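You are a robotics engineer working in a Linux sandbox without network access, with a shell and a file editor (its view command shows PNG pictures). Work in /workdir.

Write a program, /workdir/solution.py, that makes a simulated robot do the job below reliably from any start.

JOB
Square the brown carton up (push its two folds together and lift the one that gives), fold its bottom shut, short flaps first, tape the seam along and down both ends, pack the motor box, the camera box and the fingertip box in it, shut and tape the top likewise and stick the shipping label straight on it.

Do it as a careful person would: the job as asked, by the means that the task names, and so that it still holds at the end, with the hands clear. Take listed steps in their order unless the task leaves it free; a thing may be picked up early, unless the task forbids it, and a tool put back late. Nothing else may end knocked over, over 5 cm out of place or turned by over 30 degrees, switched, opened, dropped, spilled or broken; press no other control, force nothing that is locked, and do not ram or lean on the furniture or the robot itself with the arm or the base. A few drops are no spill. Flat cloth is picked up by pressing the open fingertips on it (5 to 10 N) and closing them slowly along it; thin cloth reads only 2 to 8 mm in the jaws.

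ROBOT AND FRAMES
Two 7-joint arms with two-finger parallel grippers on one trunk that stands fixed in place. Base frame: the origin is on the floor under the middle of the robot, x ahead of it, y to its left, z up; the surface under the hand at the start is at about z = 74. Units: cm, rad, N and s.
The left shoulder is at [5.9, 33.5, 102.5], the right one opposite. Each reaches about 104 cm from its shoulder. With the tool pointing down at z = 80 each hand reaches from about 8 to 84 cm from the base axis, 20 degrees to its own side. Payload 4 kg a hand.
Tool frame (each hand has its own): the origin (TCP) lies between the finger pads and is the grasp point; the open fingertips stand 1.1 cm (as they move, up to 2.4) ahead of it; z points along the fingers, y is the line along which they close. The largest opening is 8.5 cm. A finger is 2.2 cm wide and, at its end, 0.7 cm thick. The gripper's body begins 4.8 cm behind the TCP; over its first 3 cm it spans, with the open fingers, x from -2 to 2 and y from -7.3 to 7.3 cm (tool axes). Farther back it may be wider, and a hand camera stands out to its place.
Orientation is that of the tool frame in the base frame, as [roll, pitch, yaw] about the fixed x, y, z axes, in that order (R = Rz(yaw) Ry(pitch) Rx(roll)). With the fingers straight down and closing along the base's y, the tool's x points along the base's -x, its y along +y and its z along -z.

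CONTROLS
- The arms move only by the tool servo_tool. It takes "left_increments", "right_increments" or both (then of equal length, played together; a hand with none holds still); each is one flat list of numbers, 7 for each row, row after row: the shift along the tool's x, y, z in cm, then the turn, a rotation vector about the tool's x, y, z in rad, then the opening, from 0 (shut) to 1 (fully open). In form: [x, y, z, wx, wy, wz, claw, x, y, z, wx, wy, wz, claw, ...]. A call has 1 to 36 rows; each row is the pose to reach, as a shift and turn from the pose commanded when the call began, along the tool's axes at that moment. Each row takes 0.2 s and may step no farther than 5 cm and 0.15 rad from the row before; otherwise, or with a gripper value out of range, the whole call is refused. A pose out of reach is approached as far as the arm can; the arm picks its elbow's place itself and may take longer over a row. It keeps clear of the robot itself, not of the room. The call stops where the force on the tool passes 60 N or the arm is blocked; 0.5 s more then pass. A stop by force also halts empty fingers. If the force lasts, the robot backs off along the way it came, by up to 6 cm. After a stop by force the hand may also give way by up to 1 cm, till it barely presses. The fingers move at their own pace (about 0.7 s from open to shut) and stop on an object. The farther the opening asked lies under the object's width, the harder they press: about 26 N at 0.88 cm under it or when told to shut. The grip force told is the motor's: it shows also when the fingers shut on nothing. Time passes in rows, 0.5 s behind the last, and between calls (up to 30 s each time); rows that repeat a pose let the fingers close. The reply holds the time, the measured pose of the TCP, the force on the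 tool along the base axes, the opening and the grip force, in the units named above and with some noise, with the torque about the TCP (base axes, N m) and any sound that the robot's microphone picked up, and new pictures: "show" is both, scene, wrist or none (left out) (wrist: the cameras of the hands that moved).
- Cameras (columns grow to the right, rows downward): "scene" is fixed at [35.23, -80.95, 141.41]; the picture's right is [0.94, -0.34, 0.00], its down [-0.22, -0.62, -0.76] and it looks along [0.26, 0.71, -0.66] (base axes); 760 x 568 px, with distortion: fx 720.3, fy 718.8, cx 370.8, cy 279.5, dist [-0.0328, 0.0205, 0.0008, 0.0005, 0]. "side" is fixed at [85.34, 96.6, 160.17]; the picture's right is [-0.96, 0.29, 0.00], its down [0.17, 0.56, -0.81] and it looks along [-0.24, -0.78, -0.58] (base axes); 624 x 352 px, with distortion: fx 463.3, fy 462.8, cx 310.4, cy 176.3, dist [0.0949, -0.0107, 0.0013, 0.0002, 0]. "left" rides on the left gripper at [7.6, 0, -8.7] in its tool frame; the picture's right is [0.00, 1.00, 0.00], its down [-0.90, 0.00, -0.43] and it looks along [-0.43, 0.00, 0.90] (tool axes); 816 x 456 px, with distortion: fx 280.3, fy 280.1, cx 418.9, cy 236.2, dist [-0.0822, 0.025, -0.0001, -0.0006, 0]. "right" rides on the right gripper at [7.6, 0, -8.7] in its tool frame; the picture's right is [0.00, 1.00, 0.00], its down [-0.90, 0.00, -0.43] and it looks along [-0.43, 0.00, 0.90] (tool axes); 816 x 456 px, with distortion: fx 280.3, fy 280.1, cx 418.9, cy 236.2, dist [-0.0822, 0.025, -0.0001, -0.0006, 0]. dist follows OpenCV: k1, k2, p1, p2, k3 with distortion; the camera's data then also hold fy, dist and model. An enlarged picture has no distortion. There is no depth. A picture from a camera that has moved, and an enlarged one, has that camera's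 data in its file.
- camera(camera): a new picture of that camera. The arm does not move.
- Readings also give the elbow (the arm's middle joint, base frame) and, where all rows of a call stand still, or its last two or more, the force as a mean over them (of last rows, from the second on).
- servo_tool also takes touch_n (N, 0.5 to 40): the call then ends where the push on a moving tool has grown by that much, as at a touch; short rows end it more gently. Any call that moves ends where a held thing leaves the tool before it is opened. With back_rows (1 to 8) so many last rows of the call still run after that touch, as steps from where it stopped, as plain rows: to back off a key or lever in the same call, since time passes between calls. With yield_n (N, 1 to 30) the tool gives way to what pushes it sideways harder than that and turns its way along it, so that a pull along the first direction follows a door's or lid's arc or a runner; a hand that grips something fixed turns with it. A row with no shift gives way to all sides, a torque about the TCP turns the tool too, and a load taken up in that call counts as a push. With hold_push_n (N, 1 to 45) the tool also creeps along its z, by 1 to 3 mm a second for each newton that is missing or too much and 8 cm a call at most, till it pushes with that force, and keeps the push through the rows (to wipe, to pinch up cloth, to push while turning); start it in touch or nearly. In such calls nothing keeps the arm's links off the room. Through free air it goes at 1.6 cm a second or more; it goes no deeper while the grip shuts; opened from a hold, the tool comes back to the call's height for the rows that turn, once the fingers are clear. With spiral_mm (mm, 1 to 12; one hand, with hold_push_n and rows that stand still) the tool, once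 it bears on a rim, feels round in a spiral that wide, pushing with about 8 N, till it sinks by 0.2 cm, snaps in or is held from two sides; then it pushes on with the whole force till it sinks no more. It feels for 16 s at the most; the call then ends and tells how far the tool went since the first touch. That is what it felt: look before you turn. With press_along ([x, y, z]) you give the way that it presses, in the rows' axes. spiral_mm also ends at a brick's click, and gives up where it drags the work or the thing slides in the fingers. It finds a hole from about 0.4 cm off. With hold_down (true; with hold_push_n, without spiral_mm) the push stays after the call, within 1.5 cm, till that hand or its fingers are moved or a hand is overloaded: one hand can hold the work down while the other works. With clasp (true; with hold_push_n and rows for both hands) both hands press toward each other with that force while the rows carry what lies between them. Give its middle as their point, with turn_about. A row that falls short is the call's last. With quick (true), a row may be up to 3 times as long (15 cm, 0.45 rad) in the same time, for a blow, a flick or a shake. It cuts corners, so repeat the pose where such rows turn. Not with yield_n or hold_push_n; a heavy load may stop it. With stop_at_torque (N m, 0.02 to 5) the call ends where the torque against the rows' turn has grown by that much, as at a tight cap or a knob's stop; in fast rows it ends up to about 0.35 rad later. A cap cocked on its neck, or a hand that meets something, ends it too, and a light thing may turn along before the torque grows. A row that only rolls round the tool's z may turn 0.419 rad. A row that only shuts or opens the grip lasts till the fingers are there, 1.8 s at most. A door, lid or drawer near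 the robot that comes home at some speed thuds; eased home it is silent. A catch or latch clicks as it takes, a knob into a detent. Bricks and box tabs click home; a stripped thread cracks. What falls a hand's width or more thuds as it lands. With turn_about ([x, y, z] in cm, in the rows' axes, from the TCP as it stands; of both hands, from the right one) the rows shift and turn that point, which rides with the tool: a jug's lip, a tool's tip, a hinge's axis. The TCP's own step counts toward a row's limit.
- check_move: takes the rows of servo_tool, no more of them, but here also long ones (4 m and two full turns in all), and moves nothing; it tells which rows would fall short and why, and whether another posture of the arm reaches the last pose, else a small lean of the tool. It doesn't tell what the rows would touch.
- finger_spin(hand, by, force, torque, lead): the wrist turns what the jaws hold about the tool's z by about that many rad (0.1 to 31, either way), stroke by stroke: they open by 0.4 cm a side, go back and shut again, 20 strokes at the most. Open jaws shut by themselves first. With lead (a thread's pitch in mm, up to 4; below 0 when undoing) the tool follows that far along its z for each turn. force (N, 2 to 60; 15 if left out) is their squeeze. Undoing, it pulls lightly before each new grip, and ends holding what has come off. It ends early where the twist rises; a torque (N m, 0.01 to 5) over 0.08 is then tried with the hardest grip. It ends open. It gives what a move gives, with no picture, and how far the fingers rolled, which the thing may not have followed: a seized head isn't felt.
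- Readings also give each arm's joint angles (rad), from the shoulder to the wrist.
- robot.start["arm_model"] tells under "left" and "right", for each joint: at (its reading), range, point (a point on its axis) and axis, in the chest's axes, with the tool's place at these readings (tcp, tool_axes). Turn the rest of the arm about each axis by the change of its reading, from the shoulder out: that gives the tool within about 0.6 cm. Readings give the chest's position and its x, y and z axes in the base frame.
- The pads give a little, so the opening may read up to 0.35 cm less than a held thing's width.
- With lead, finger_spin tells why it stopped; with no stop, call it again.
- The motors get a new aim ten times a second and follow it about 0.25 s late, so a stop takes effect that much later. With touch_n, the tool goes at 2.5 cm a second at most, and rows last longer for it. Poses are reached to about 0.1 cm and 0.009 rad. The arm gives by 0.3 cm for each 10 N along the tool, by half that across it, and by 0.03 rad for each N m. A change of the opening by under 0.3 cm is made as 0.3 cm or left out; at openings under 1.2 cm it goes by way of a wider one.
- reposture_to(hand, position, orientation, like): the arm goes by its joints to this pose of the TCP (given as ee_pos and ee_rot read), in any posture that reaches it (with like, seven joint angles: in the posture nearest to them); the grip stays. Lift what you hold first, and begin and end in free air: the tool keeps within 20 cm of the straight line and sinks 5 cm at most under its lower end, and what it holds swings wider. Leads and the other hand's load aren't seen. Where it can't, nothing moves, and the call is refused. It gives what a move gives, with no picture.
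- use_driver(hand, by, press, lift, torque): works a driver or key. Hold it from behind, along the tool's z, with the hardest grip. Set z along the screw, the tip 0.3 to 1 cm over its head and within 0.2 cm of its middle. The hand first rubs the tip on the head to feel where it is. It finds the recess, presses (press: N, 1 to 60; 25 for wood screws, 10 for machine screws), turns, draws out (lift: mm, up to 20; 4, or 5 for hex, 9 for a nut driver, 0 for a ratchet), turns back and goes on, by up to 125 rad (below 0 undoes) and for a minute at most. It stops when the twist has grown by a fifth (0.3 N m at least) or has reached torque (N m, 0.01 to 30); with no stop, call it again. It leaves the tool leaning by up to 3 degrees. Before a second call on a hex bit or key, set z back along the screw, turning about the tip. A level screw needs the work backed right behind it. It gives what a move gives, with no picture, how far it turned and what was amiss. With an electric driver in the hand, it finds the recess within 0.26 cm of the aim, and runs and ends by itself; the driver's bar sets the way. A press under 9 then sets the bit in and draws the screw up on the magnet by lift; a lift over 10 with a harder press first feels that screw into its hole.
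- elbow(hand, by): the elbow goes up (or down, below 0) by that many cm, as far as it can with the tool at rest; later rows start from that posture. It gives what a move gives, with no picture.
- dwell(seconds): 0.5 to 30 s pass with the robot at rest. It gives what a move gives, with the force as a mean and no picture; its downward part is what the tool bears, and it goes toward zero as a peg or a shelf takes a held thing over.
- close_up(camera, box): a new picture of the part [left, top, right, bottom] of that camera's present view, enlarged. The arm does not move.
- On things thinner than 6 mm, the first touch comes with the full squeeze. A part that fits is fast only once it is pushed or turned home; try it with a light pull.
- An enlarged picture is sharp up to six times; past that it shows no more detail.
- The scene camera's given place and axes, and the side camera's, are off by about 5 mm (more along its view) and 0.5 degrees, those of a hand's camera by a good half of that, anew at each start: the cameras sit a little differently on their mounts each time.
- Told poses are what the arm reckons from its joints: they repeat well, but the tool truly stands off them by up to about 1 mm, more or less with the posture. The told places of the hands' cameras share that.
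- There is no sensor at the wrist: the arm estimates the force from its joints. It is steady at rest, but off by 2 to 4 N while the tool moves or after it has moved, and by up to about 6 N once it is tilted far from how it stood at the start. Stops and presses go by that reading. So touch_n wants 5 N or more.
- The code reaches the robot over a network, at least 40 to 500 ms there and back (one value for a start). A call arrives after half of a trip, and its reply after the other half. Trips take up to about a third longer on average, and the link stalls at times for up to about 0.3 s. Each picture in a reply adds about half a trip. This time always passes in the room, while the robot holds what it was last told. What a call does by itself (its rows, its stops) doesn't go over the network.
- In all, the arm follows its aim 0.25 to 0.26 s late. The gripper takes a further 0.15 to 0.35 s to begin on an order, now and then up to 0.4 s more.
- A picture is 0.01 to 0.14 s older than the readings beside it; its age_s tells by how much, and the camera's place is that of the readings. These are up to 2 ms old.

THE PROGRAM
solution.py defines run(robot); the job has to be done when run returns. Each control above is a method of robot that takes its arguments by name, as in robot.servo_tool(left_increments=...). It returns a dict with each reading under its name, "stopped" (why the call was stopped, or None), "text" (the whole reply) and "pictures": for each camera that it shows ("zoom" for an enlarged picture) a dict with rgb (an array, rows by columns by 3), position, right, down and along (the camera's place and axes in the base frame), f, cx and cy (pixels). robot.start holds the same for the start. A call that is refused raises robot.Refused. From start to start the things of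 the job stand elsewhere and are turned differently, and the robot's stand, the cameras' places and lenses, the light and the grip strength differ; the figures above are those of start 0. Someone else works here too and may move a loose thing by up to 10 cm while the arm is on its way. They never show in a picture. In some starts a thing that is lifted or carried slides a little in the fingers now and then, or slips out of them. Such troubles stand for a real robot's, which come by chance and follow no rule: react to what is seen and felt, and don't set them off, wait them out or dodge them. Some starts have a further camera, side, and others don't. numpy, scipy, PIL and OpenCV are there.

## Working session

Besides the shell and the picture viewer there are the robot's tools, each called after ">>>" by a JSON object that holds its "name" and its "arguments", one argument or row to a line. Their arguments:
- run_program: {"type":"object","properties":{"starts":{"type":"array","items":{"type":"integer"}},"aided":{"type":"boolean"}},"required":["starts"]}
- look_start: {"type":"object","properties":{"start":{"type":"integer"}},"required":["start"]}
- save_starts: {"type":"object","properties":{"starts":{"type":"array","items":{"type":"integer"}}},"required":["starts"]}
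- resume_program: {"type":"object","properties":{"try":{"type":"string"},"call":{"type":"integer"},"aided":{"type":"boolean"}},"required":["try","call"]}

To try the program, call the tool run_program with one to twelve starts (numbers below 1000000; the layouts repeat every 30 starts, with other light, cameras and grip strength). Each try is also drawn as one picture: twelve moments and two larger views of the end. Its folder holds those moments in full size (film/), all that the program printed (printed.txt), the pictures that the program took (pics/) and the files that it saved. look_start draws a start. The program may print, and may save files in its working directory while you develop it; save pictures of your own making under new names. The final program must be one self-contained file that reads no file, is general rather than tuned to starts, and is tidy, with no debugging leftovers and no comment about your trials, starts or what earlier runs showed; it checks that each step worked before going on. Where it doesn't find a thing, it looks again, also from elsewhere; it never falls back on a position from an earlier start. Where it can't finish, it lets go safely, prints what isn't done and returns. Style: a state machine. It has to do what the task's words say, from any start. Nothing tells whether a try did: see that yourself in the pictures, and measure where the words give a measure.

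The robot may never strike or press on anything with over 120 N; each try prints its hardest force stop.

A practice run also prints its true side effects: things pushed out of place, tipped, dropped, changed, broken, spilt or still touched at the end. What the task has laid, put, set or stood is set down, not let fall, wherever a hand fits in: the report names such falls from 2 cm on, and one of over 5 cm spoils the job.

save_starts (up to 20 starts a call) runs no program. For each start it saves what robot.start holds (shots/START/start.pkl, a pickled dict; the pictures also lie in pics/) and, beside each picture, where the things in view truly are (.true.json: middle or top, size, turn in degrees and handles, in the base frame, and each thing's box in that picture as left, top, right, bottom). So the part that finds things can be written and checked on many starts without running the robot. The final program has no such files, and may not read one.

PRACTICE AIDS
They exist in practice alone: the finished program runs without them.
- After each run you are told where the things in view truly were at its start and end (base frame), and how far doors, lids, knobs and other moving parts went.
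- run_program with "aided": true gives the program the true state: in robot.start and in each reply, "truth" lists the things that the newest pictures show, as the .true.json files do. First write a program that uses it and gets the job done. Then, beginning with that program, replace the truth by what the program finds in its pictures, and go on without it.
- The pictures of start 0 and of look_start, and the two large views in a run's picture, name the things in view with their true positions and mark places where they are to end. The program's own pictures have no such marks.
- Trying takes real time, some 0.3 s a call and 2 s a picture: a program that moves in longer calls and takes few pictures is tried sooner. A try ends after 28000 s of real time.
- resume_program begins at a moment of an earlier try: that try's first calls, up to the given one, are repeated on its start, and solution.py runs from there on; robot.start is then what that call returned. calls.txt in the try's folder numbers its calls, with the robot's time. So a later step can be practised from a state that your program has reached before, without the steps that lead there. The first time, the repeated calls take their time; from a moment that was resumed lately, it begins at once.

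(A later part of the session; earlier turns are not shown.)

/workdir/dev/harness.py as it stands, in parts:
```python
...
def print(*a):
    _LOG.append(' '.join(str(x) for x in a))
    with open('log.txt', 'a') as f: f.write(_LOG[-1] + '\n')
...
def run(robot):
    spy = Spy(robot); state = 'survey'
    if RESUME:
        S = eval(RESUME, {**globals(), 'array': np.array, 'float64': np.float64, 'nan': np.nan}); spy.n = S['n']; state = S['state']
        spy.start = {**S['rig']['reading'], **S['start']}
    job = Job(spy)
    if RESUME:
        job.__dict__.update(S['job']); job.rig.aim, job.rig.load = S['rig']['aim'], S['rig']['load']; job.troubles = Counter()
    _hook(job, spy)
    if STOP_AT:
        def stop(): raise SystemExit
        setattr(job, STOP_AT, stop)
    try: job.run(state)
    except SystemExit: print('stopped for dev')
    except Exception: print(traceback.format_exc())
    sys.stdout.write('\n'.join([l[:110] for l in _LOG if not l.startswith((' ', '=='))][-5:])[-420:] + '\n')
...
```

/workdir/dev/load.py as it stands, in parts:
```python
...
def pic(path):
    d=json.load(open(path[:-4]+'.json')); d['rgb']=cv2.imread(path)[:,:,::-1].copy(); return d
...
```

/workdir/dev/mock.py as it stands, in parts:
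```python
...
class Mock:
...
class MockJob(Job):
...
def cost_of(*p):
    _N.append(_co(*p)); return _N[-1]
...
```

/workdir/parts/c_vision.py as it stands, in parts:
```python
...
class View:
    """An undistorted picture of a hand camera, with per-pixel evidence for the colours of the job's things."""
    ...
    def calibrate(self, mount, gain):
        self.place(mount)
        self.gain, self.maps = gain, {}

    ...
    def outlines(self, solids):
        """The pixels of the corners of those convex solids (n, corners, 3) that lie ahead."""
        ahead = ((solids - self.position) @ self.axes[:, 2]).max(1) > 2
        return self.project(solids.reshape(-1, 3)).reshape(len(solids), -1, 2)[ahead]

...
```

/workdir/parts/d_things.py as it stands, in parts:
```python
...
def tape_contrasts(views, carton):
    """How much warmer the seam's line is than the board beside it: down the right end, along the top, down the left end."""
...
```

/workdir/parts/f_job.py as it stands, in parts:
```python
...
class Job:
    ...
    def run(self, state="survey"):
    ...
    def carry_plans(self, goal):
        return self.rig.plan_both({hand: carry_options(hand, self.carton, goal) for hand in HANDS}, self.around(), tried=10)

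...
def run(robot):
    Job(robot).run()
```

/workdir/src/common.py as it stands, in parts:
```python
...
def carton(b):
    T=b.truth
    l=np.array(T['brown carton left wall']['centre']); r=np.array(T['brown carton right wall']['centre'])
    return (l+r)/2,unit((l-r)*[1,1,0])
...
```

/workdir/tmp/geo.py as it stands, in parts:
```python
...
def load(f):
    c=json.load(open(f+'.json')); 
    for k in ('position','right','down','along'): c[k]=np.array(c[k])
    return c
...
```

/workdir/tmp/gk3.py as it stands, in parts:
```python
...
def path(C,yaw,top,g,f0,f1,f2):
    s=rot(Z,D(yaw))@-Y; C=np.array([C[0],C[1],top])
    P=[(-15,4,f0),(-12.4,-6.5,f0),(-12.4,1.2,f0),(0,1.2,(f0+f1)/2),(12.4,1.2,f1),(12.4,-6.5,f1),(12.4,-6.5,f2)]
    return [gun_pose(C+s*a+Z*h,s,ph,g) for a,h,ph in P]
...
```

View /workdir/runs/040_start17/film.png

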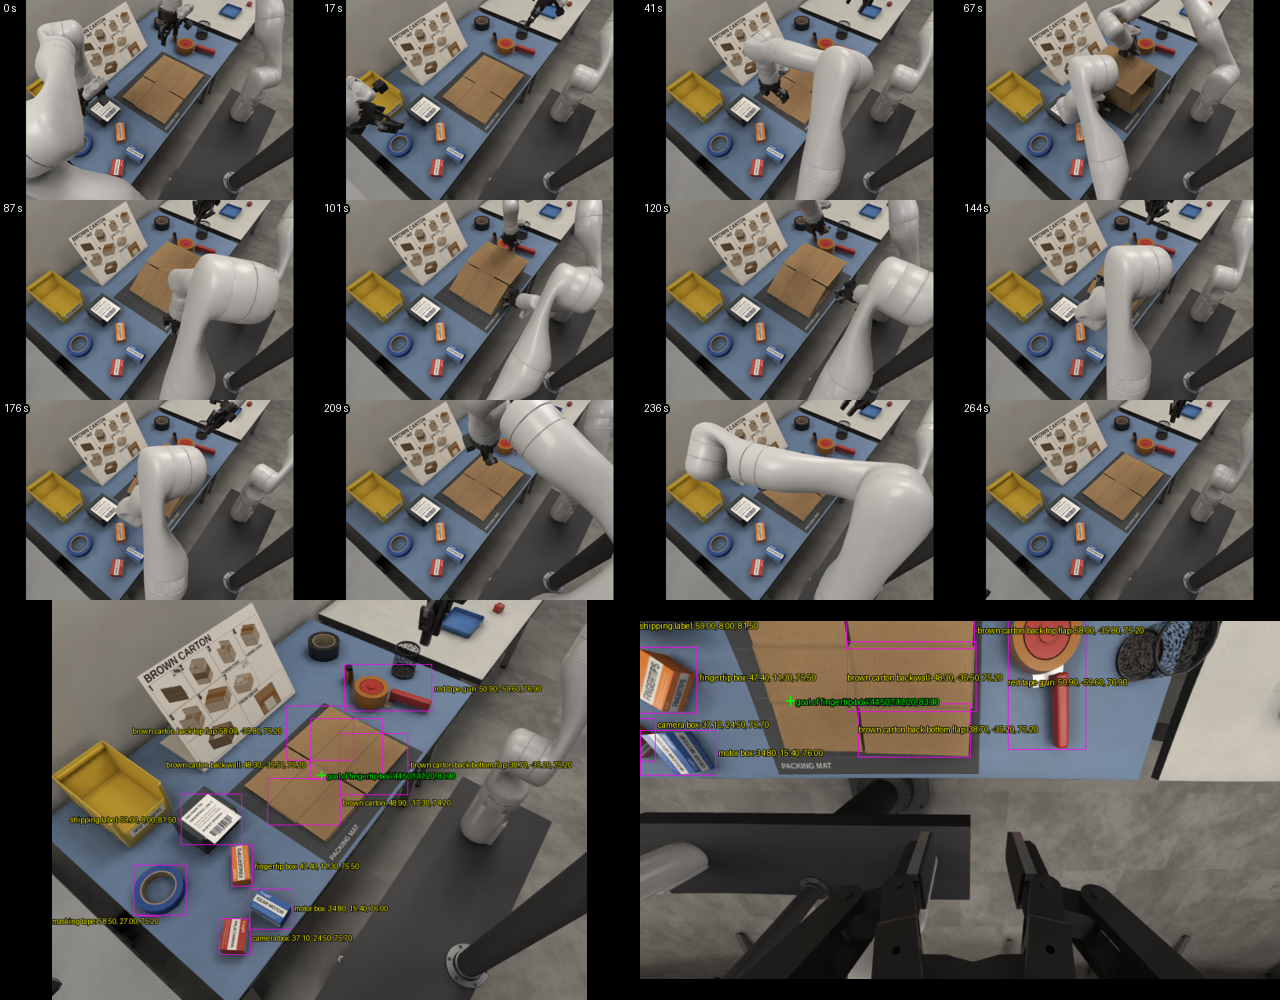

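```bash
cd /workdir && cut -c1-230 runs/040_start0/log.txt | sed -n 14,84p
```

```text
  #13 40s survey:9 repo r[41.4, -56.1, 109.9] F[-1.0, 0.0, 1.0] w8.53 
  #14 pic7 left
  #15 pic8 right
  > find_bench 10.0
  > agreement 0.93 Place(56.0 -54.6 10.0)
  > see gun True Place(56.0 -54.6 10.0) true ([55.9, -54.6, 76.9], 10.0)
  > agreement 0.95 Place(65.8 15.8 6.5)
  > see label True Place(65.8 15.8 6.5) true ([65.6, 15.8, 81.5], -83.0)
  > agreement 0.81 Place(44.0 5.3 116.0)
  > see motor box True Place(44.0 5.3 116.0) true ([43.8, 5.2, 76.0], -66.0)
  > agreement 0.82 Place(43.3 29.5 149.2)
  > see camera box True Place(43.3 29.5 149.2) true ([43.2, 29.3, 75.7], -32.0)
  > agreement 0.83 Place(45.2 17.1 45.2)
  > see fingertip box True Place(45.2 17.1 45.2) true ([45.1, 17.0, 75.5], 45.0)
  > agreement 0.96 Carton(61.2 -24.9 -5.4 0.0 3.0 0.0 0.0 0.0 0.0)
  > find_flat_carton Carton(61.2 -24.9 -5.4 0.0 3.0 0.0 0.0 0.0 0.0)
== place_flat  call 15  t 40  cpu 5
place_flat: the two arms have no way to do it
== place_flat  call 15  t 40  cpu 34
  #16 74s watch:3 repo l[57.2, -1.1, 96.3] F[-3.0, 2.0, 2.0] w8.53 
  #17 76s watch:3 repo r[52.8, -47.4, 96.4] F[1.0, 0.0, -1.0] w8.53 
  #18 pic9 left
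  #19 pic10 right
  > agreement 0.97 Carton(61.1 -24.8 -5.2 0.0 3.0 0.0 0.0 0.0 0.0)
  > watch Carton(61.1 -24.8 -5.2 0.0 3.0 0.0 0.0 0.0 0.0) true ([61.0, -25.0, 74.7], -5.0, 'bbf:0 bw:178 fbf:0 ftf:0 lbf:0 ltf:0 lw:2 rbf:-0 rw:2')
== open_up  call 19  t 76  cpu 62
  > plan left #14 cost 2.4
  #20 109s open_up:11 repo l[59.6, -1.7, 90.4] F[-1.0, -1.0, 2.0] w8.53 
  > plan right #3 cost 9.0
  #21 113s open_up:11 repo r[47.7, -44.7, 119.5] F[-2.0, 0.0, -1.0] w8.53 
  #22 116s open_up:11 repo r[55.5, -46.8, 90.8] F[1.0, 1.0, -0.0] w8.53 
  #23 118s open_up:11 S l[59.6, -1.7, 90.5] F[1.0, 0.0, 1.0] w0.00 r[55.5, -46.8, 90.8] F[-0.0, 1.0, -1.0] w0.00 
  #24 pic11 left
  #25 pic12 right
  > confirm 
  #26 120s open_up:12 S l[59.6, -1.6, 78.3] F[-0.0, 1.0, 2.0] w0.00 r[55.5, -46.9, 78.6] F[1.0, 1.0, 1.0] w0.00 
  #27 124s open_up:13 S l[59.7, -3.1, 76.5] F[0.0, 18.0, 4.0] w0.00 r[55.6, -44.5, 81.1] F[-2.0, -16.0, 0.0] w0.00 
  #28 130s open_up:14 S l[59.6, -2.4, 76.5] F[-1.0, 4.0, 2.0] w0.00 r[57.4, -25.5, 94.5] F[-1.0, -2.0, 1.0] w0.00 
  #29 135s open_up:15 S l[59.6, -1.6, 76.6] F[-1.0, 0.0, 0.0] w0.00 r[55.6, -44.8, 83.8] F[0.0, -0.0, 0.0] w0.00 
  #30 136s open_up:17 S l[59.6, -1.6, 90.6] F[0.0, 2.0, 0.0] w0.00 r[55.6, -45.0, 97.9] F[-2.0, 0.0, 0.0] w0.00 
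== square  call 30  t 136  cpu 71
  #31 142s watch:3 repo l[63.4, -3.4, 103.7] F[-2.0, 0.0, 0.0] w0.00 
  #32 145s watch:3 repo r[55.9, -38.0, 107.2] F[-0.0, 0.0, -0.0] w0.00 
  #33 pic13 left
  #34 pic14 right
  > agreement 0.98 Carton(61.2 -23.4 -5.9 0.0 30.2 0.0 0.0 0.0 0.0)
  > watch Carton(61.2 -23.4 -5.9 0.0 30.2 0.0 0.0 0.0 0.0) true ([61.1, -23.6, 79.0], -6.0, 'bbf:0 btf:0 bw:150 lbf:0 ltf:0 lw:30 rbf:-0 rtf:-0 rw:30')
  > plan left #0 cost 1.4
  #35 151s square:9 repo l[59.6, 5.8, 92.6] F[-0.0, 0.0, 0.0] w0.00 
  #36 154s square:9 repo l[54.1, -0.3, 92.3] F[-2.0, 1.0, 2.0] w0.00 
  #37 156s square:9 repo l[40.6, -12.5, 90.0] F[-2.0, 2.0, -1.0] w0.00 
  > plan right #0 cost 0.2
  #38 159s square:9 repo r[59.0, -44.6, 95.2] F[-2.0, -0.0, -1.0] w0.00 
  #39 160s square:9 S l[40.8, -12.4, 89.9] F[-3.0, 2.0, -1.0] w0.00 r[59.0, -44.7, 95.3] F[-3.0, 1.0, 0.0] w0.00 
  #40 pic15 left
  #41 pic16 right
  > confirm 
  #42 162s square:10 S l[44.8, -14.4, 78.7] F[-3.0, 1.0, 2.0] w0.00 r[59.1, -44.7, 85.2] F[0.0, -1.0, -1.0] w0.00 
  #43 164s square:11 S l[47.0, -15.6, 76.6] F[-6.0, 5.0, 14.0] w0.00 r[59.0, -44.7, 85.2] F[0.0, 0.0, 0.0] w0.00 
  #44 171s square:12 S l[47.0, -15.5, 76.5] F[-6.0, 5.0, 13.0] w0.00 r[62.1, -14.1, 89.0] F[-1.0, 0.0, 0.0] w0.00 
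  #45 177s square:13 dwel 
  #46 180s square:14 S l[47.0, -15.5, 76.5] F[-6.0, 5.0, 13.0] w0.00 r[60.5, -30.4, 94.0] F[0.0, 1.0, -1.0] w0.00 
  #47 182s square:16 S l[40.7, -12.4, 90.0] F[-0.0, 0.0, -1.0] w0.00 r[60.5, -30.3, 104.0] F[2.0, 1.0, 1.0] w0.00 
== square  call 47  t 182  cpu 74
  #48 185s watch:3 repo l[44.6, -7.5, 104.9] F[-2.0, 0.0, -0.0] w0.00 
  #49 187s watch:3 repo l[49.6, 1.1, 104.8] F[-0.0, 0.0, 1.0] w0.00 
  #50 189s watch:3 repo l[58.2, 8.3, 105.1] F[-1.0, 1.0, 2.0] w0.00 
  #51 193s watch:3 repo r[56.5, -29.7, 112.1] F[-1.0, 1.0, -2.0] w0.00 
  #52 pic17 left
  #53 pic18 right
  > agreement 0.84 Carton(63.6 -14.9 -10.9 0.0 131.2 0.0 0.0 0.0 0.0)
```

```bash
cd /workdir && grep -v "repo\|pic" runs/040_start5/log.txt | cut -c1-220 | sed -n 16,190p
```

```text
== place_flat  call 15  t 41  cpu 6
  > plan left #3 cost 0.4
  > plan right #0 cost 0.4
  #18 80s place_flat:14 S l[40.5, -20.4, 89.0] F[-0.0, 2.0, -3.0] w0.00 r[45.5, -46.0, 89.1] F[-2.0, 1.0, 0.0] w0.00 
  > confirm 
  #21 81s place_flat:15 S l[40.6, -20.4, 78.5] F[0.0, 1.0, -2.0] w0.00 r[45.6, -46.0, 78.5] F[-0.0, 0.0, 0.0] w0.00 
  #22 83s place_flat:16 S l[40.6, -20.4, 77.6] F[-2.0, 4.0, 7.0] w0.00 r[45.6, -46.1, 77.6] F[-4.0, -2.0, 13.0] w0.00 
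  #23 84s place_flat:17 S l[44.0, -22.3, 77.7] F[-1.0, 6.0, 6.0] w0.00 r[43.9, -48.1, 77.5] F[-3.0, 4.0, 13.0] w0.00 
  #24 86s place_flat:19 S l[43.8, -22.4, 88.9] F[-1.0, 2.0, -3.0] w0.00 r[43.8, -48.5, 89.0] F[-1.0, 0.0, 0.0] w0.00 
== place_flat  call 24  t 86  cpu 34
  > agreement 0.99 Carton(44.1 -35.1 -0.1 0.0 3.0 0.0 0.0 0.0 0.0)
  > watch Carton(44.1 -35.1 -0.1 0.0 3.0 0.0 0.0 0.0 0.0) true ([44.0, -35.2, 74.7], 0.0, 'bbf:0 btf:0 bw:178 ftf:0 lbf:0 ltf:0 lw:2 rbf:0 rtf:0 rw:2')
== open_up  call 28  t 92  cpu 41
  > plan left #5 cost 2.4
  > plan right #3 cost 1.3
  #33 127s open_up:11 S l[42.2, -12.2, 90.4] F[-1.0, 1.0, -1.0] w0.00 r[40.6, -57.6, 90.8] F[-1.0, 0.0, -0.0] w0.00 
  > confirm 
  #36 129s open_up:12 S l[42.2, -12.2, 78.3] F[-1.0, 1.0, -1.0] w0.00 r[40.6, -57.4, 78.5] F[-1.0, -0.0, 0.0] w0.00 
  #37 133s open_up:13 S l[42.4, -13.8, 76.5] F[-2.0, 24.0, 8.0] w0.00 r[40.4, -55.3, 81.2] F[-3.0, -21.0, 4.0] w0.00 
  #38 140s open_up:14 S l[41.6, -13.4, 76.7] F[0.0, 2.0, -5.0] w0.00 r[40.5, -36.1, 94.4] F[-1.0, -2.0, 0.0] w0.00 
  #39 145s open_up:15 S l[42.0, -12.3, 76.6] F[-1.0, 2.0, -1.0] w0.00 r[40.5, -55.5, 83.8] F[-1.0, -1.0, -0.0] w0.00 
  #40 146s open_up:17 S l[41.9, -12.3, 90.6] F[-1.0, 2.0, -2.0] w0.00 r[40.5, -55.5, 97.8] F[-1.0, -0.0, -0.0] w0.00 
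== square  call 40  t 146  cpu 48
  > agreement 0.99 Carton(43.7 -34.1 -0.6 0.0 30.6 0.0 0.0 0.0 0.0)
  > watch Carton(43.7 -34.1 -0.6 0.0 30.6 0.0 0.0 0.0 0.0) true ([43.8, -34.0, 79.0], 0.0, 'bbf:0 btf:0 bw:150 fbf:0 lbf:0 ltf:0 lw:30 rbf:0 rtf:0 rw:30')
  > plan left #12 cost 2.2
  > plan right #0 cost 0.4
  #50 172s square:9 S l[22.4, -21.0, 90.0] F[-1.0, 1.0, -1.0] w0.00 r[43.5, -55.4, 95.4] F[-1.0, -0.0, 0.0] w0.00 
  > confirm 
  #53 175s square:10 S l[26.6, -22.7, 78.7] F[-0.0, 2.0, -2.0] w0.00 r[43.5, -55.2, 85.4] F[-2.0, 0.0, 0.0] w0.00 
  #54 177s square:11 S l[28.7, -23.6, 76.5] F[-4.0, 5.0, 7.0] w0.00 r[43.5, -55.2, 85.4] F[-2.0, 0.0, 0.0] w0.00 
  #55 184s square:12 S l[28.7, -23.6, 76.5] F[-5.0, 4.0, 7.0] w0.00 r[43.9, -24.7, 89.2] F[-1.0, 1.0, -0.0] w0.00 
  #56 189s square:13 dwel 
  #57 193s square:14 S l[28.7, -23.6, 76.5] F[-5.0, 4.0, 7.0] w0.00 r[43.7, -40.9, 94.1] F[-2.0, 1.0, -1.0] w0.00 
  #58 195s square:16 S l[22.3, -20.9, 90.0] F[-1.0, -1.0, -2.0] w0.00 r[43.7, -41.0, 104.1] F[-2.0, 0.0, -1.0] w0.00 
== square  call 58  t 195  cpu 50
  > agreement 0.78 Carton(46.2 -32.1 -15.6 0.0 102.0 0.0 0.0 0.0 0.0)
  > agreement 0.99 Carton(44.2 -32.9 -1.4 0.0 30.8 0.0 0.0 0.0 0.0)
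  > watch Carton(44.2 -32.9 -1.4 0.0 30.8 0.0 0.0 0.0 0.0) true ([44.2, -33.0, 79.0], -1.0, 'bbf:0 btf:0 bw:150 fbf:0 ftf:1 lbf:0 ltf:0 lw:30 rbf:0 rtf:0 rw:30')
  > plan left #0 cost 1.2
  > plan right #0 cost 0.2
  #71 222s square:9 S l[22.9, -23.6, 90.0] F[-0.0, 2.0, -2.0] w0.00 r[43.7, -54.2, 95.4] F[-1.0, 0.0, -1.0] w0.00 
  > confirm 
  #74 225s square:10 S l[27.1, -25.3, 78.7] F[-2.0, 1.0, -2.0] w0.00 r[43.7, -54.2, 85.4] F[-0.0, 0.0, 0.0] w0.00 
  #75 227s square:11 S l[29.2, -26.3, 76.5] F[-4.0, 2.0, 6.0] w0.00 r[43.7, -54.2, 85.5] F[-1.0, 0.0, 0.0] w0.00 
  #76 234s square:12 S l[29.3, -26.2, 76.5] F[-3.0, 3.0, 6.0] w0.00 r[44.5, -23.9, 89.9] F[-2.0, -6.0, 20.0] w0.00 
  #77 239s square:13 dwel 
  #78 242s square:14 S l[29.3, -26.2, 76.5] F[-3.0, 3.0, 7.0] w0.00 r[44.1, -39.7, 94.6] F[-4.0, 4.0, 12.0] w0.00 
  #79 245s square:16 S l[22.9, -23.6, 90.0] F[-1.0, 2.0, -2.0] w0.00 r[44.1, -39.9, 104.0] F[-2.0, 0.0, -0.0] w0.00 
== square  call 79  t 245  cpu 53
  > agreement 0.99 Carton(45.1 -33.1 -0.1 0.0 89.4 0.0 0.0 0.0 0.0)
  > watch Carton(45.1 -33.1 -0.1 0.0 89.4 0.0 0.0 0.0 0.0) true ([45.0, -33.0, 83.4], 0.0, 'bbf:0 btf:0 bw:90 fbf:0 lbf:0 ltf:0 lw:90 rbf:0 rtf:0 rw:90')
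== turn  call 85  t 254  cpu 53
  > station Carton(50.0 -24.0 8.0 90.0 89.4 0.0 0.0 0.0 0.0)
  > plan left #5 cost 0.4
  > plan right #1 cost 3.3
  #89 279s carry:2 S l[44.2, -16.4, 97.1] F[1.0, 1.0, -3.0] w4.28 r[44.4, -49.9, 96.7] F[-1.0, -3.0, -3.0] w4.32 
  > confirm 
  #92 281s carry:3 S l[44.2, -16.9, 84.1] F[-1.0, 2.0, -3.0] w4.28 r[44.3, -49.4, 83.7] F[-1.0, -3.0, -2.0] w4.32 
  #93 283s carry:4 S l[44.5, -19.7, 84.0] F[-1.0, 12.0, -3.0] w4.28 r[44.3, -46.8, 83.6] F[-0.0, -12.0, -3.0] w4.32 
  #94 289s carry:6 S l[49.0, -10.6, 89.8] F[-1.0, 13.0, -4.0] w4.28 r[52.0, -37.6, 89.6] F[3.0, -12.0, -1.0] w4.32 
  #95 290s carry:7 S l[49.1, -10.6, 89.0] F[-3.0, 14.0, -2.0] w4.32 r[52.1, -37.6, 88.9] F[2.0, -12.0, 5.0] w4.36 
  #96 292s carry:8 S l[48.5, -7.9, 89.3] F[2.0, 1.0, -2.0] w4.28 r[52.5, -40.2, 88.8] F[1.0, 1.0, 1.0] w4.32 
  #97 293s carry:9 S l[48.3, -7.4, 102.3] F[-0.0, 3.0, -5.0] w4.28 r[52.6, -40.6, 102.0] F[1.0, -1.0, 0.0] w4.32 
== turn  call 97  t 293  cpu 62
  > agreement 0.97 Carton(50.1 -24.1 7.8 90.0 89.4 0.0 0.0 0.0 0.0)
  > watch Carton(50.1 -24.1 7.8 90.0 89.4 0.0 0.0 0.0 0.0) true ([50.0, -24.0, 88.2], 8.0, 'bbf:0 btf:1 bw:90 fbf:0 ftf:0 lbf:0 ltf:0 lw:90 rbf:0 rtf:0 rw:90')
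== fold_short  call 101  t 298  cpu 62
  > agreement 0.97 Carton(50.1 -24.1 7.6 90.0 89.4 0.0 0.0 0.0 0.0)
  > watch Carton(50.1 -24.1 7.6 90.0 89.4 0.0 0.0 0.0 0.0) true ([50.0, -24.0, 88.2], 8.0, 'bbf:0 bw:90 fbf:0 lbf:0 ltf:0 lw:90 rbf:0 rtf:0 rw:90')
  > plan left #0 cost 1.2
  > plan right #0 cost 0.6
  #107 307s fold_short:8 S l[48.0, -8.7, 110.3] F[-1.0, 2.0, -2.0] w0.00 r[52.2, -39.6, 110.3] F[0.0, -2.0, 0.0] w0.00 
  > confirm 
  #110 309s fold_short:9 S l[48.0, -8.7, 100.3] F[1.0, 2.0, -3.0] w0.00 r[52.2, -39.6, 100.3] F[-1.0, 0.0, 1.0] w0.00 
  #111 313s fold_short:10 S l[49.0, -16.7, 89.6] F[-1.0, -1.0, 2.0] w0.00 r[51.1, -31.9, 89.4] F[-1.0, 2.0, 1.0] w0.00 
  #112 317s fold_short:11 dwel 
  #113 320s fold_short:13 S l[49.0, -16.4, 112.2] F[0.0, 2.0, -4.0] w0.00 r[51.1, -31.7, 112.1] F[-0.0, -1.0, 0.0] w0.00 
== fold_short  call 113  t 320  cpu 64
  > agreement 0.97 Carton(50.1 -24.1 6.9 90.0 89.4 92.4 0.0 0.0 0.0)
  > watch Carton(50.1 -24.1 6.9 90.0 89.4 92.4 0.0 0.0 0.0) true ([50.0, -24.2, 88.2], 7.0, 'bbf:0 btf:1 bw:91 fbf:0 ftf:1 lbf:93 ltf:0 lw:89 rbf:94 rtf:0 rw:89')
== fold_bottom  call 117  t 324  cpu 64
  > plan left #0 cost 0.8
  > plan right #1 cost 1.6
  #120 338s fold_bottom:7 S l[36.3, -24.0, 110.2] F[-0.0, 1.0, -3.0] w0.00 r[63.3, -24.7, 110.3] F[-1.0, -1.0, 1.0] w0.00 
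  > confirm 
  #123 340s fold_bottom:8 S l[36.2, -24.0, 101.2] F[-2.0, 2.0, -2.0] w0.00 r[63.3, -24.7, 101.3] F[-1.0, -1.0, 1.0] w0.00 
  #124 343s fold_bottom:9 S l[45.8, -22.9, 96.0] F[-2.0, 0.0, 7.0] w0.00 r[54.0, -25.8, 95.7] F[1.0, -2.0, 6.0] w0.00 
  #125 346s fold_bottom:10 dwel 
  #126 348s fold_bottom:12 S l[42.8, -23.1, 109.8] F[0.0, 2.0, -4.0] w0.00 r[56.8, -25.5, 109.9] F[-0.0, -0.0, 0.0] w0.00 
== fold_bottom  call 126  t 348  cpu 66
  > agreement 0.97 Carton(50.3 -24.1 6.9 90.0 89.4 92.4 47.7 50.0 0.0)
  > watch Carton(50.3 -24.1 6.9 90.0 89.4 92.4 47.7 50.0 0.0) true ([50.2, -24.2, 88.2], 7.0, 'bbf:50 btf:-0 bw:91 fbf:50 ftf:1 lbf:93 ltf:0 lw:89 rbf:94 rtf:0 rw:89')
== fetch_gun  call 131  t 356  cpu 67
  > agreement 0.96 Place(50.9 -64.7 9.2)
  > see gun True Place(50.9 -64.7 9.2) true ([50.9, -64.6, 76.9], 10.0)
  > plan right #0 cost 0.8
  #135 366s fetch_gun:5 S r[45.4, -67.3, 93.4] F[-3.0, -3.0, -2.0] w6.00 
  #136 367s fetch_gun:7 S r[45.4, -67.3, 82.4] F[-3.0, -4.0, -2.0] w6.00 
  > agreement 0.96 Place(50.8 -64.7 9.2)
  > see gun True Place(50.8 -64.7 9.2) true ([50.9, -64.6, 76.9], 10.0)
  #138 370s fetch_gun:11 S r[45.3, -67.3, 77.4] F[-2.0, -2.0, -1.0] w6.00 
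  #139 371s fetch_gun:12 S r[45.3, -67.2, 77.4] F[-2.0, -2.0, -1.0] w2.20 
  #140 374s fetch_gun:16 S r[45.4, -67.3, 99.5] F[-2.0, -2.0, -7.0] w2.20 
== tape  call 140  t 374  cpu 69
  > measure_grip True Grip(-5.8 0.5 45.0)
  > plan left #3 cost 2.2
  > plan right #0 cost 1.0
  #149 400s tape:7 S l[49.3, -16.4, 107.0] F[-0.0, 3.0, -4.0] w8.53 r[51.8, -41.8, 118.7] F[-2.0, -2.0, -7.0] w2.20 
  > confirm 
  > measure_grip True Grip(-6.1 0.6 45.0)
  #152 402s tape:12 S l[49.4, -16.4, 96.9] F[-1.0, 2.0, 3.0] w8.56 
  #153 404s tape:13 S l[49.4, -16.6, 94.9] F[1.0, 2.0, 8.0] w8.68 
  #154 407s tape:15 S r[51.6, -39.9, 106.9] F[-2.0, -2.0, -5.0] w2.20 
  #155 413s tape:16 S r[49.3, -20.6, 113.9] F[-3.0, -4.0, -2.0] w2.20 heard: rip, rip, rip, rip 
  #156 415s tape:17 S l[49.3, -16.4, 98.5] F[-1.0, 3.0, -5.0] w8.53 STOP stopped in row 3 (left hand): the held thing left the tool; the commanded pose is now the measured one
  #157 416s tape:17 S l[49.4, -16.4, 100.9] F[2.0, 2.0, -4.0] w8.53 
  #158 418s tape:18 S l[49.4, -16.4, 100.9] F[1.0, 2.0, -4.0] w0.00 
  > plan left #2 cost 1.1
  #160 426s tape:21 S l[57.6, -16.6, 96.6] F[1.0, 3.0, -2.0] w0.00 
  #161 428s tape:22 S l[57.6, -16.6, 95.8] F[-0.0, 4.0, 4.0] w0.00 
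  #162 431s tape:23 S r[46.9, -1.4, 110.3] F[-2.0, -2.0, -3.0] w2.20 heard: rip, rip, rip 
  #163 435s tape:24 S r[46.7, 0.5, 102.5] F[-3.0, 0.0, -6.0] w2.20 
  #164 438s tape:25 S r[47.4, -6.5, 106.8] F[-4.0, 6.0, -0.0] w2.20 
  #165 440s tape:26 S r[47.2, -4.1, 106.4] F[-3.0, -2.0, -7.0] w2.20 heard: snap 
  #166 442s tape:27 S r[47.1, -3.1, 121.4] F[-3.0, -1.0, -7.0] w2.20 
  #167 444s tape:28 S l[57.6, -16.5, 102.1] F[0.0, 3.0, -5.0] w0.00 
== return_gun  call 167  t 444  cpu 71
  > measure_grip True Grip(-6.3 0.8 45.0)
  > plan right #0 cost 0.8
  #177 467s return_gun:5 S r[44.8, -67.3, 95.8] F[-2.0, -2.0, -6.0] w2.20 
  > measure_grip True Grip(-5.9 0.0 45.0)
  #179 469s return_gun:8 S r[45.3, -67.2, 79.0] F[-2.0, -2.0, -6.0] w2.20 
  #180 471s return_gun:9 S r[45.3, -67.3, 77.4] F[-3.0, -1.0, 4.0] w2.20 
  #181 474s return_gun:10 S r[45.4, -67.3, 77.3] F[-2.0, -2.0, -1.0] w5.96 
  #182 476s return_gun:13 S r[45.3, -67.3, 92.9] F[-1.0, -2.0, -2.0] w5.96 
== check_tape  call 182  t 476  cpu 71
  > agreement 0.97 Carton(51.9 -25.8 17.2 90.0 89.4 90.0 99.6 84.8 0.0)
  > watch Carton(51.9 -25.8 17.2 90.0 89.4 90.0 99.6 84.8 0.0) true ([51.8, -25.8, 88.2], 18.0, 'bbf:90 bw:91 fbf:90 lbf:92 ltf:0 lw:89 rbf:94 rtf:0 rw:89')
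  > tape_shows True
  > agreement 1.00 Place(49.2 0.2 4.9)
  > see label True Place(49.2 0.2 4.9) true ([49.1, 0.4, 81.5], -85.0)
  > agreement 0.83 Place(36.6 6.2 38.5)
  > see motor box True Place(36.6 6.2 38.5) true ([36.3, 6.5, 76.0], 38.0)
  > agreement 0.96 Place(45.1 17.0 98.1)
  > see camera box True Place(45.1 17.0 98.1) true ([44.8, 17.2, 75.7], 98.0)
  > agreement 0.85 Place(38.2 -5.5 154.8)
  > see fingertip box True Place(38.2 -5.5 154.8) true ([38.1, -4.6, 75.5], -24.0)
  > agreement 0.95 Place(50.8 -64.7 8.5)
  > see gun True Place(50.8 -64.7 8.5) true ([50.8, -64.6, 76.9], 9.0)
== turn  call 190  t 490  cpu 73
  > agreement 0.97 Carton(51.9 -25.8 17.2 90.0 89.4 0.0 0.0 0.0 1.0)
  > watch Carton(51.9 -25.8 17.2 90.0 89.4 0.0 0.0 0.0 1.0) true ([51.8, -25.8, 88.2], 18.0, 'bbf:90 bw:91 fbf:90 lbf:92 ltf:0 lw:89 rbf:94 rtf:0 rw:89')
  > station TROUBLE None
turn: there is no place to work on the carton
== turn  call 194  t 496  cpu 80
  > agreement 0.97 Carton(51.9 -25.8 16.8 90.0 89.4 0.0 0.0 0.0 1.0)
  > watch Carton(51.9 -25.8 16.8 90.0 89.4 0.0 0.0 0.0 1.0) true ([51.8, -25.8, 88.2], 18.0, 'bbf:90 bw:91 fbf:90 lbf:92 ltf:0 lw:89 rbf:94 rtf:0 rw:89')
  > station TROUBLE None
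turn: there is no place to work on the carton
== turn  call 198  t 506  cpu 87
  > agreement 0.97 Carton(51.9 -25.8 16.2 90.0 89.4 0.0 0.0 0.0 1.0)
  > watch Carton(51.9 -25.8 16.2 90.0 89.4 0.0 0.0 0.0 1.0) true ([51.8, -25.8, 88.2], 18.0, 'bbf:90 bw:91 fbf:90 lbf:92 ltf:0 lw:89 rbf:94 rtf:0 rw:89')
  > station TROUBLE None
turn: there is no place to work on the carton
== turn  call 202  t 516  cpu 95
  > agreement 0.97 Carton(51.9 -25.8 17.1 90.0 89.4 0.0 0.0 0.0 1.0)
  > watch Carton(51.9 -25.8 17.1 90.0 89.4 0.0 0.0 0.0 1.0) true ([51.8, -25.8, 88.2], 18.0, 'bbf:90 bw:91 fbf:90 lbf:92 ltf:0 lw:89 rbf:94 rtf:0 rw:89')
  > station TROUBLE None
turn: there is no place to work on the carton
Not done: pack the motor box, pack the camera box, pack the fingertip box, shut the top, tape the top, stick the label on.
```

```bash
cd /workdir && cat dev/load.py dev/mock.py; ls runs/040_start5 runs/040_start5/pics | head -80; grep -n "pic" runs/040_start5/log.txt | tail -22 | tr '\n' ' '
```

```text
import pickle,json,glob,re,sys,time,os
for f in sorted(glob.glob('/workdir/parts/[a-z]_*.py')): exec(compile(open(f).read(),f,'exec'))
sys.path.insert(0,'/workdir/tmp')
def pic(path):
    d=json.load(open(path[:-4]+'.json')); d['rgb']=cv2.imread(path)[:,:,::-1].copy(); return d
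def start_of(s): return pickle.load(open(f'/workdir/shots/{s}/start.pkl','rb'))
def truth(s):
    T={}
    for f in glob.glob(f'/workdir/shots/{s%30}/pics/*.true.json'):
        for t in json.load(open(f))['things']: T[t['name']]=t
    return T
def survey037(s):
    class R_: start=start_of(s)
    rig=Rig(R_); d=f'/workdir/runs/037_start{s}'
    Q=[np.array(re.findall(r'\[(.*?)\]',l)[1].split(),float) for l in open(d+'/printed.txt') if l.startswith(('left','right'))]
    B=[np.vstack([rig.balls(h) for h in HANDS])]+[np.vstack([rig.arms['left'].balls(Q[k],1.),rig.arms['right'].balls(Q[k+1],1.)]) for k in (0,2)]
    return {h:[View(pic(p),b) for p,b in zip(sorted(glob.glob(d+f'/pics/*_{h}.png')),B)] for h in HANDS}
# kinematic mock: plans everything on a layout, believing every step
exec(open('/workdir/dev/load.py').read())
import traceback
class Refused(Exception): pass
class Mock:
    Refused=Refused
    def __init__(s,start):
        s.start=start; s.arms={h:Arm(start['arm_model'][h],np.array(start['chest position']),np.array(start['chest axes'])) for h in HANDS}
        s.q={h:np.array(start[h+'_joint angles']) for h in HANDS}; s.w={h:8.5 for h in HANDS}; s.cmd={h:s.fk(h) for h in HANDS}; s.t=0; s.calls=0; s.job=None; s.least=(99,)
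    def fk(s,h):
        p,R,_,_=s.arms[h].forward(s.q[h][None]); return p[0],R[0]
    def reply(s):
        r={'stopped':None,'text':'','clock':s.t}; s.calls+=1
        for h in HANDS:
            p,R=s.fk(h); r.update({h+'_ee_pos':p,h+'_ee_rot':Rotation.from_matrix(R).as_euler('xyz'),h+'_force':np.zeros(3),h+'_gripper_width':s.w[h],h+'_joint angles':s.q[h]})
        return r
    def servo_tool(s,left_increments=None,right_increments=None,**k):
        for h,inc in (('left',left_increments),('right',right_increments)):
            if inc is None: continue
            rows=np.array(inc).reshape(-1,7); p0,R0=s.cmd[h]; assert len(rows)<=36
            if np.linalg.norm(np.diff(np.vstack([np.zeros(3),rows[:,:3]]),axis=0),axis=1).max()>5: raise Refused('step')
            for r in rows:
                p,R=p0+R0@r[:3],R0@Rotation.from_rotvec(r[3:6]).as_matrix()
                s.q[h]=s.arms[h].solve(p[None],R[None],s.q[h][None],2)[0][0]
            s.q[h]=s.arms[h].solve(p[None],R[None],s.q[h][None],2)[0][0]
            s.cmd[h]=p,R; s.w[h]=max(r[6]*8.5,s.job.jaw(h))
        s.t+=.8+.2*len(rows); return s.reply()
    def dwell(s,seconds): s.t+=seconds; return s.reply()
    def reposture_to(s,hand,position,orientation,like):
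        s.t+=1.3+np.abs(np.array(like)-s.q[hand]).max()/.45; s.q[hand]=np.array(like); s.cmd[hand]=s.fk(hand); return s.reply()
def layout(s):
    T=truth(s); P={}
    mt=next((T['masking tape']['centre'] for _ in [0] if 'masking tape' in T),None)
    if mt is None:
        mt={0:(63.5,32),1:(48.5,22),5:(48.5,17),14:(58.5,22),23:(68.5,22),19:(53.5,32)}[s%30]
    for n in BOXES: P[n]=Place(*T[n]['centre'][:2],T[n]['yaw'])
    L=T['shipping label']; P['label']=P['feeder']=Place(*L['centre'][:2],L['yaw']+90)
    P['gun']=Place(mt[0]-7.6,mt[1]-86.6,10); P['tape roll']=Place(*mt[:2],0)
    C=T['brown carton']; yaw=C['yaw']+90; c=np.array(C['centre'])-yawed(yaw)[:,1]*9.1
    return P,Carton(c[0],c[1],yaw,0,FLAT,0,0,0,False),mt
class MockJob(Job):
    def __init__(s,robot,seed,verbose):
        super().__init__(robot); s.seed=seed; robot.job=s; s.log=[]; s.verbose=verbose; s.state=None; s.want=None
    def jaw(s,h):
        n=s.held.get(h) or (s.want if s.want and s.want[0]==h else (0,None))[1]
        return {None:0,'gun':2,'label':.04,**{k:v[1] for k,v in BOXES.items()}}[n]
    def survey(s):
        global from_above,search
        s.places,s.carton,mt=layout(s.seed); g=s.places['gun']; rg=np.random.default_rng(s.seed)
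        front=g.x-22; leaflet=Place(g.x+19.3+(0 if s.seed<30 else rg.uniform(0,5)),g.y+31.6+(0 if s.seed<30 else rg.uniform(-8,8)),0)
        while s.carton.gaps([s.carton[:3]],bench_of(front,leaflet).blocks)[0][0]<.3: leaflet=leaflet._replace(x=leaflet.x+.5)
        s.bench=bench_of(front,leaflet)
        s.rig.play({h:[above(s.rig.aim[h],max(0,107-s.rig.aim[h].p[2]))] for h in HANDS})
        return 'place_flat'
    def snap(s,*a,**k): return None
    def watch(s,*g,**k):
        s.look({h:sights(s.carton.centre,s.carton.yaw+SIDE[h]*105,52,42) for h in HANDS if h not in s.held}); return []
    def confirm(s,*h): pass
    def see(s,n,v): return True
    def measure_grip(s): return True
    def lies_inside(s,n,v): s.packed[n]=s.places.pop(n); return True
    def pick(s,h,n,*a):
        s.want=(h,n); super().pick(h,n,*a); s.want=None
    def fetch_gun(s):
        s.want=('right','gun'); r=super().fetch_gun(); s.want=None; return r
    def take_label(s):
        s.want=('left','label'); r=super().take_label(); s.want=None; return r
tape_shows=lambda *a:True
label_on=lambda v,c:Place(0,0,c.yaw+90)
def instrument(job):
    begin=job.rig.begin; travel=job.rig.travel
    def tr(hand,plan,blocks):
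        if len(plan.path)>1:
            st=[f.name for f in traceback.extract_stack() if f.name in Job.__dict__ and f.name not in('run','start','carry','pick')]
            job.log.append('%s.%s%d:%.1f'%(st[-1],hand[0],plan.index,plan.cost))
        return travel(hand,plan,blocks)
    job.rig.travel=tr
    st=job.station
    def station(roll,*w):
        n=len(_N); c=st(roll,*w); job.log.append('@%d(%.0f,%.0f,%.0f)%s'%(roll,c.x,c.y,c.yaw,[round(float(x)) if x<99 else 99 for x in _N[n:]])); return c
    job.station=station
_N=[]; _co=cost_of
def cost_of(*p):
    _N.append(_co(*p)); return _N[-1]
_rate=Rig.rate
def rate_why(rig,hand,options,blocks,load=NO_LOAD,beside=None,tried=24):
    P=_rate(rig,hand,options,blocks,load,beside,tried)
    who=[f.name for f in traceback.extract_stack() if f.name in Job.__dict__][-1:]
    W=os.environ.get('WHY')
    if W and who and who[0] in W.split(',') and (not P or P[0].cost>float(os.environ.get('WLIM',5))):
        arm=rig.arms[hand]; dense=[path[:1]+[pose for a,b in zip(path,path[1:]) for pose in between(a,b,3)] for _,path in options]
        p,R,op=(np.array([[pose[f] for pose in path] for path in dense],float) for f in range(3))
        index,Q=arm.follow(p,R,np.arange(len(options)),rig.posture(hand))
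        reach=np.linalg.norm(p-R[...,2]*31-arm.shoulder,axis=-1)
        if not len(index): print('   why',who,hand,'no IK; reach',reach.min(1).max().round(),reach.max(1).min().round()); return P
        B=arm.balls(Q,op[index],load); g=rig.room(hand,B,blocks); gb=np.min([gap_to_balls(B[:,k],beside) for k in range(0,B.shape[1],3)],0)-.3 if beside is not None else np.full(len(g),99)
        k=(crowding(np.minimum(g.min(1),gb),3)+arm.strain(Q).max(1)).argmin(); st=g[k].argmin()
        G=np.array([gap_to_blocks(B[k,st][:,None],[b]) for b in blocks]); bi,ba=np.unravel_index(G.argmin(),G.shape)
        print('   why',who,hand,'cost',P and round(P[0].cost,1),'opt',index[k],'gap %.1f step %.1f'%(g[k,st],st/3),'block %.1f'%G.min(),blocks[bi].centre.round(),(2*blocks[bi].half).round(),'ball',ba,B[k,st,ba].round(),'beside %.1f strain %.1f'%(gb[k],arm.strain(Q[k]).max()),'reach %.0f-%.0f'%(reach[index[k]].min(),reach[index[k]].max()), Q[k][arm.strain(Q[k]).argmax()].round(1))
    return P
Rig.rate=rate_why
_pair=Rig.pair
def pair_why(plans):
    try: return _pair(plans)
    except Trouble: b=None
    who=[f.name for f in traceback.extract_stack() if f.name in Job.__dict__][-1:]
    if b is None and who[0] in os.environ.get('WHY','').split(',') and all(plans.values()):
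        g,l,r=max(((gap_to_balls(l.balls,r.balls).min(),l,r) for l,r in product(*(varied(plans[h]) for h in HANDS))),key=lambda t:t[0])
        k=gap_to_balls(l.balls,r.balls).argmin(); d=np.linalg.norm(l.balls[k,:,None,:3]-r.balls[k,None,:,:3],axis=-1)-l.balls[k,:,None,3]-r.balls[k,None,:,3]
        i,j=np.unravel_index(d.argmin(),d.shape); print('   pair',who,'gap %.1f step %.1f'%(g,k/3),'opts',l.index,r.index,'costs %.1f %.1f'%(l.cost,r.cost),'balls',i,j,l.balls[k,i].round())
    raise Trouble('pair')
Rig.pair=staticmethod(pair_why)
if __name__=='__main__':
    lim=float(os.environ.get('LIM',0))
    for seed in map(int,sys.argv[1:]):
        t=time.time(); m=Mock(start_of(seed%30)); job=MockJob(m,seed,0); instrument(job); print('==',seed,end=' ')
        job.troubles=type('T',(Counter,),{'__missing__':lambda s,k:9})()
        if os.environ.get('STOP'): setattr(job,os.environ['STOP'],lambda:None)
        job.run()
        print('  ',' '.join(l for l in job.log if l[0]=='@' or float(l.split(':')[1])>lim)); print('   sim %.0f s, %d calls, cpu %.0f'%(m.t,m.calls,time.time()-t),flush=True)
runs/040_start5:
balls_001.npy
balls_002.npy
balls_003.npy
balls_004.npy
balls_005.npy
balls_006.npy
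balls_007.npy
balls_008.npy
balls_009.npy
balls_010.npy
balls_011.npy
balls_012.npy
balls_013.npy
balls_014.npy
balls_015.npy
balls_016.npy
balls_017.npy
balls_018.npy
balls_019.npy
balls_020.npy
balls_021.npy
balls_022.npy
balls_023.npy
balls_024.npy
balls_025.npy
balls_026.npy
balls_027.npy
balls_028.npy
balls_029.npy
balls_030.npy
balls_031.npy
balls_032.npy
balls_033.npy
balls_034.npy
balls_035.npy
balls_036.npy
balls_037.npy
balls_038.npy
balls_039.npy
balls_040.npy
balls_041.npy
balls_042.npy
balls_043.npy
balls_044.npy
balls_045.npy
balls_046.npy
balls_047.npy
balls_048.npy
balls_049.npy
balls_050.npy
balls_051.npy
balls_052.npy
balls_053.npy
balls_054.npy
balls_055.npy
balls_056.npy
balls_057.npy
balls_058.npy
balls_059.npy
calls.txt
film
film.png
log.txt
pics
printed.txt
solution.py
state_000_survey.txt
state_015_place_flat.txt
state_024_place_flat.txt
state_028_open_up.txt
state_040_square.txt
state_058_square.txt
state_079_square.txt
state_085_turn.txt
state_097_turn.txt
state_101_fold_short.txt
state_113_fold_short.txt
state_117_fold_bottom.txt
state_126_fold_bottom.txt
183:  #122 pic38 right 193:  #130 pic39 left 194:  #131 pic40 right 199:  #133 pic41 right 206:  #137 pic42 right 213:  #141 pic43 right 225:  #150 pic44 left 227:  #151 pic45 right 247:  #168 pic46 right 261:  #178 pic47 right 270:  #185 pic48 left 271:  #186 pic49 right 276:  #188 pic50 left 286:  #190 pic51 right 292:  #193 pic52 left 293:  #194 pic53 right 301:  #197 pic54 left 302:  #198 pic55 right 310:  #201 pic56 left 311:  #202 pic57 right 319:  #205 pic58 left 320:  #206 pic59 right 
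```

```bash
cd /workdir && ls runs/040_start5/pics | head -8; ls runs/040_start5/pics | tail -4
cat > dev/state.py <<'EOF'
# offline access to a run: J=job_at(run,call), V=views(run,[pic numbers],job)
import sys; _argv=sys.argv; __name__='m'
exec(open('/workdir/dev/mock.py').read())
def rundir(run): return run if run.startswith('/') else '/workdir/runs/'+run
def load_state(run,call=None):
    fs=sorted(glob.glob(rundir(run)+'/state_*.txt')); f=fs[-1] if call is None else [f for f in fs if int(f.split('_')[-0+[i for i,p in enumerate(f.split('_')) if p.endswith('/state')][0]+1])<=call][-1]
    return eval(open(f).read(),{**globals(),'array':np.array,'float64':np.float64,'nan':np.nan})
def job_at(run,call=None):
    S=load_state(run,call); m=Mock({**S['rig']['reading'],**S['start']}); job=MockJob(m,0,0)
    job.__dict__.update(S['job']); job.rig.aim,job.rig.load=S['rig']['aim'],S['rig']['load']; job.troubles=Counter(); job.state=S['state']; return job
def picfiles(run): return [f for f in sorted(glob.glob(rundir(run)+'/pics/*.png')) if not os.path.basename(f).startswith('000')]
def views(run,nums,job):
    F=picfiles(run); out=[]
    for n in nums:
        f=F[n-1]; hand='left' if 'left' in os.path.basename(f) else 'right'
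        v=View(pic(f),np.load(rundir(run)+'/balls_%03d.npy'%n)); v.calibrate(job.mounts[hand],job.gains[hand]); out.append(v)
    return out
def overlay(v,shape,scale=1):
    im=cv2.resize(v.rgb[:,:,::-1].copy(),None,fx=scale,fy=scale)
    for _,solids in shape:
        for o in v.outlines(np.asarray(solids)): cv2.polylines(im,[cv2.convexHull(np.clip(o*scale,-3000,3000).astype(np.int32))],True,(0,255,0),1)
    return im
EOF
cat > tmp/t1.py <<'EOF'
exec(open('/workdir/dev/state.py').read())
J=job_at('040_start5',190); print(J.state,J.carton); print(picfiles('040_start5')[47])
V=views('040_start5',[48,49,52,53],J)
c=J.carton._replace(sealed=False,near=90,far=90,short=90)
print(np.round(tape_contrasts(V[:2],c),2))
cv2.imwrite('tmp/v.png',np.vstack([np.hstack([v.rgb[:,:,::-1] for v in V[:2]])]))
os.environ['WHY']='carry_plans'
print(cost_of(lambda:J.carry_plans(J.carton._replace(roll=0,x=50,y=-24,yaw=8))))
print(J.places)
EOF
python3 tmp/t1.py
```

```text
000_left.json
000_left.png
000_right.json
000_right.png
000_scene.json
000_scene.png
000_side.json
000_side.png
240_left.json
240_left.png
241_right.json
241_right.pngTraceback (most recent call last):
  File "/workdir/tmp/t1.py", line 2, in <module>
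    J=job_at('040_start5',190); print(J.state,J.carton); print(picfiles('040_start5')[47])
  File "<string>", line 9, in job_at
  File "<string>", line 7, in load_state
  File "<string>", line 17, in <module>
TypeError: array() got an unexpected keyword argument 'shape'
```

View /workdir/tmp/v.png

```text
The path /workdir/tmp/v.png does not exist. Please provide a valid path.
```

```bash
cd /workdir && sed -i "s/'array': np.array/'array': lambda x, shape=None, dtype=float: np.array(x, dtype).reshape(shape or np.shape(x))/" dev/harness.py && sed -i "s/'array':np.array/'array':lambda x,shape=None,dtype=float:np.array(x,dtype).reshape(shape or np.shape(x))/" dev/state.py && ls runs/040_start5/pics/*.png | xargs -n1 basename | tr '\n' ' '; python3 tmp/t1.py
```

```text
000_left.png 000_right.png 000_scene.png 000_side.png 002_left.png 003_right.png 007_left.png 008_right.png 012_left.png 013_right.png 017_left.png 018_right.png 023_left.png 024_right.png 034_left.png 035_right.png 043_left.png 044_right.png 055_left.png 056_right.png 065_left.png 066_right.png 080_left.png 081_right.png 085_left.png 086_right.png 090_left.png 091_right.png 105_left.png 106_right.png 112_left.png 113_right.png 123_left.png 124_right.png 126_left.png 127_right.png 132_left.png 133_right.png 141_left.png 142_right.png 146_left.png 147_right.png 156_left.png 157_right.png 160_right.png 164_right.png 168_right.png 178_left.png 179_right.png 198_right.png 211_right.png 219_left.png 220_right.png 222_left.png 224_right.png 227_left.png 228_right.png 232_left.png 233_right.png 236_left.png 237_right.png 240_left.png 241_right.png turn Carton(x=np.float64(51.875), y=np.float64(-25.828125), yaw=np.float64(17.25), roll=np.int64(90), skew=np.float64(89.4375), short=0, near=0, far=0, sealed=True)
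/workdir/runs/040_start5/pics/219_left.png
[ 0.45  0.4   0.61  0.61  0.61  0.59  0.58  0.54  0.51 -0.   -0.  ]
   why ['carry_plans'] right no IK; reach 53.0 72.0
inf
{'gun': Place(x=np.float64(50.8), y=np.float64(-64.7), yaw=np.float64(8.5)), 'label': Place(x=np.float64(49.2), y=np.float64(0.25), yaw=np.float64(4.875)), 'feeder': Place(x=np.float64(49.2), y=np.float64(0.25), yaw=np.float64(4.875)), 'motor box': Place(x=np.float64(36.6), y=np.float64(6.2), yaw=np.float64(38.5)), 'camera box': Place(x=np.float64(45.1), y=np.float64(17.0), yaw=np.float64(98.125)), 'fingertip box': Place(x=np.float64(38.2), y=np.float64(-5.45), yaw=np.float64(154.75)), 'tape roll': Place(x=np.float64(58.5), y=np.float64(22.0), yaw=0.0)}
```

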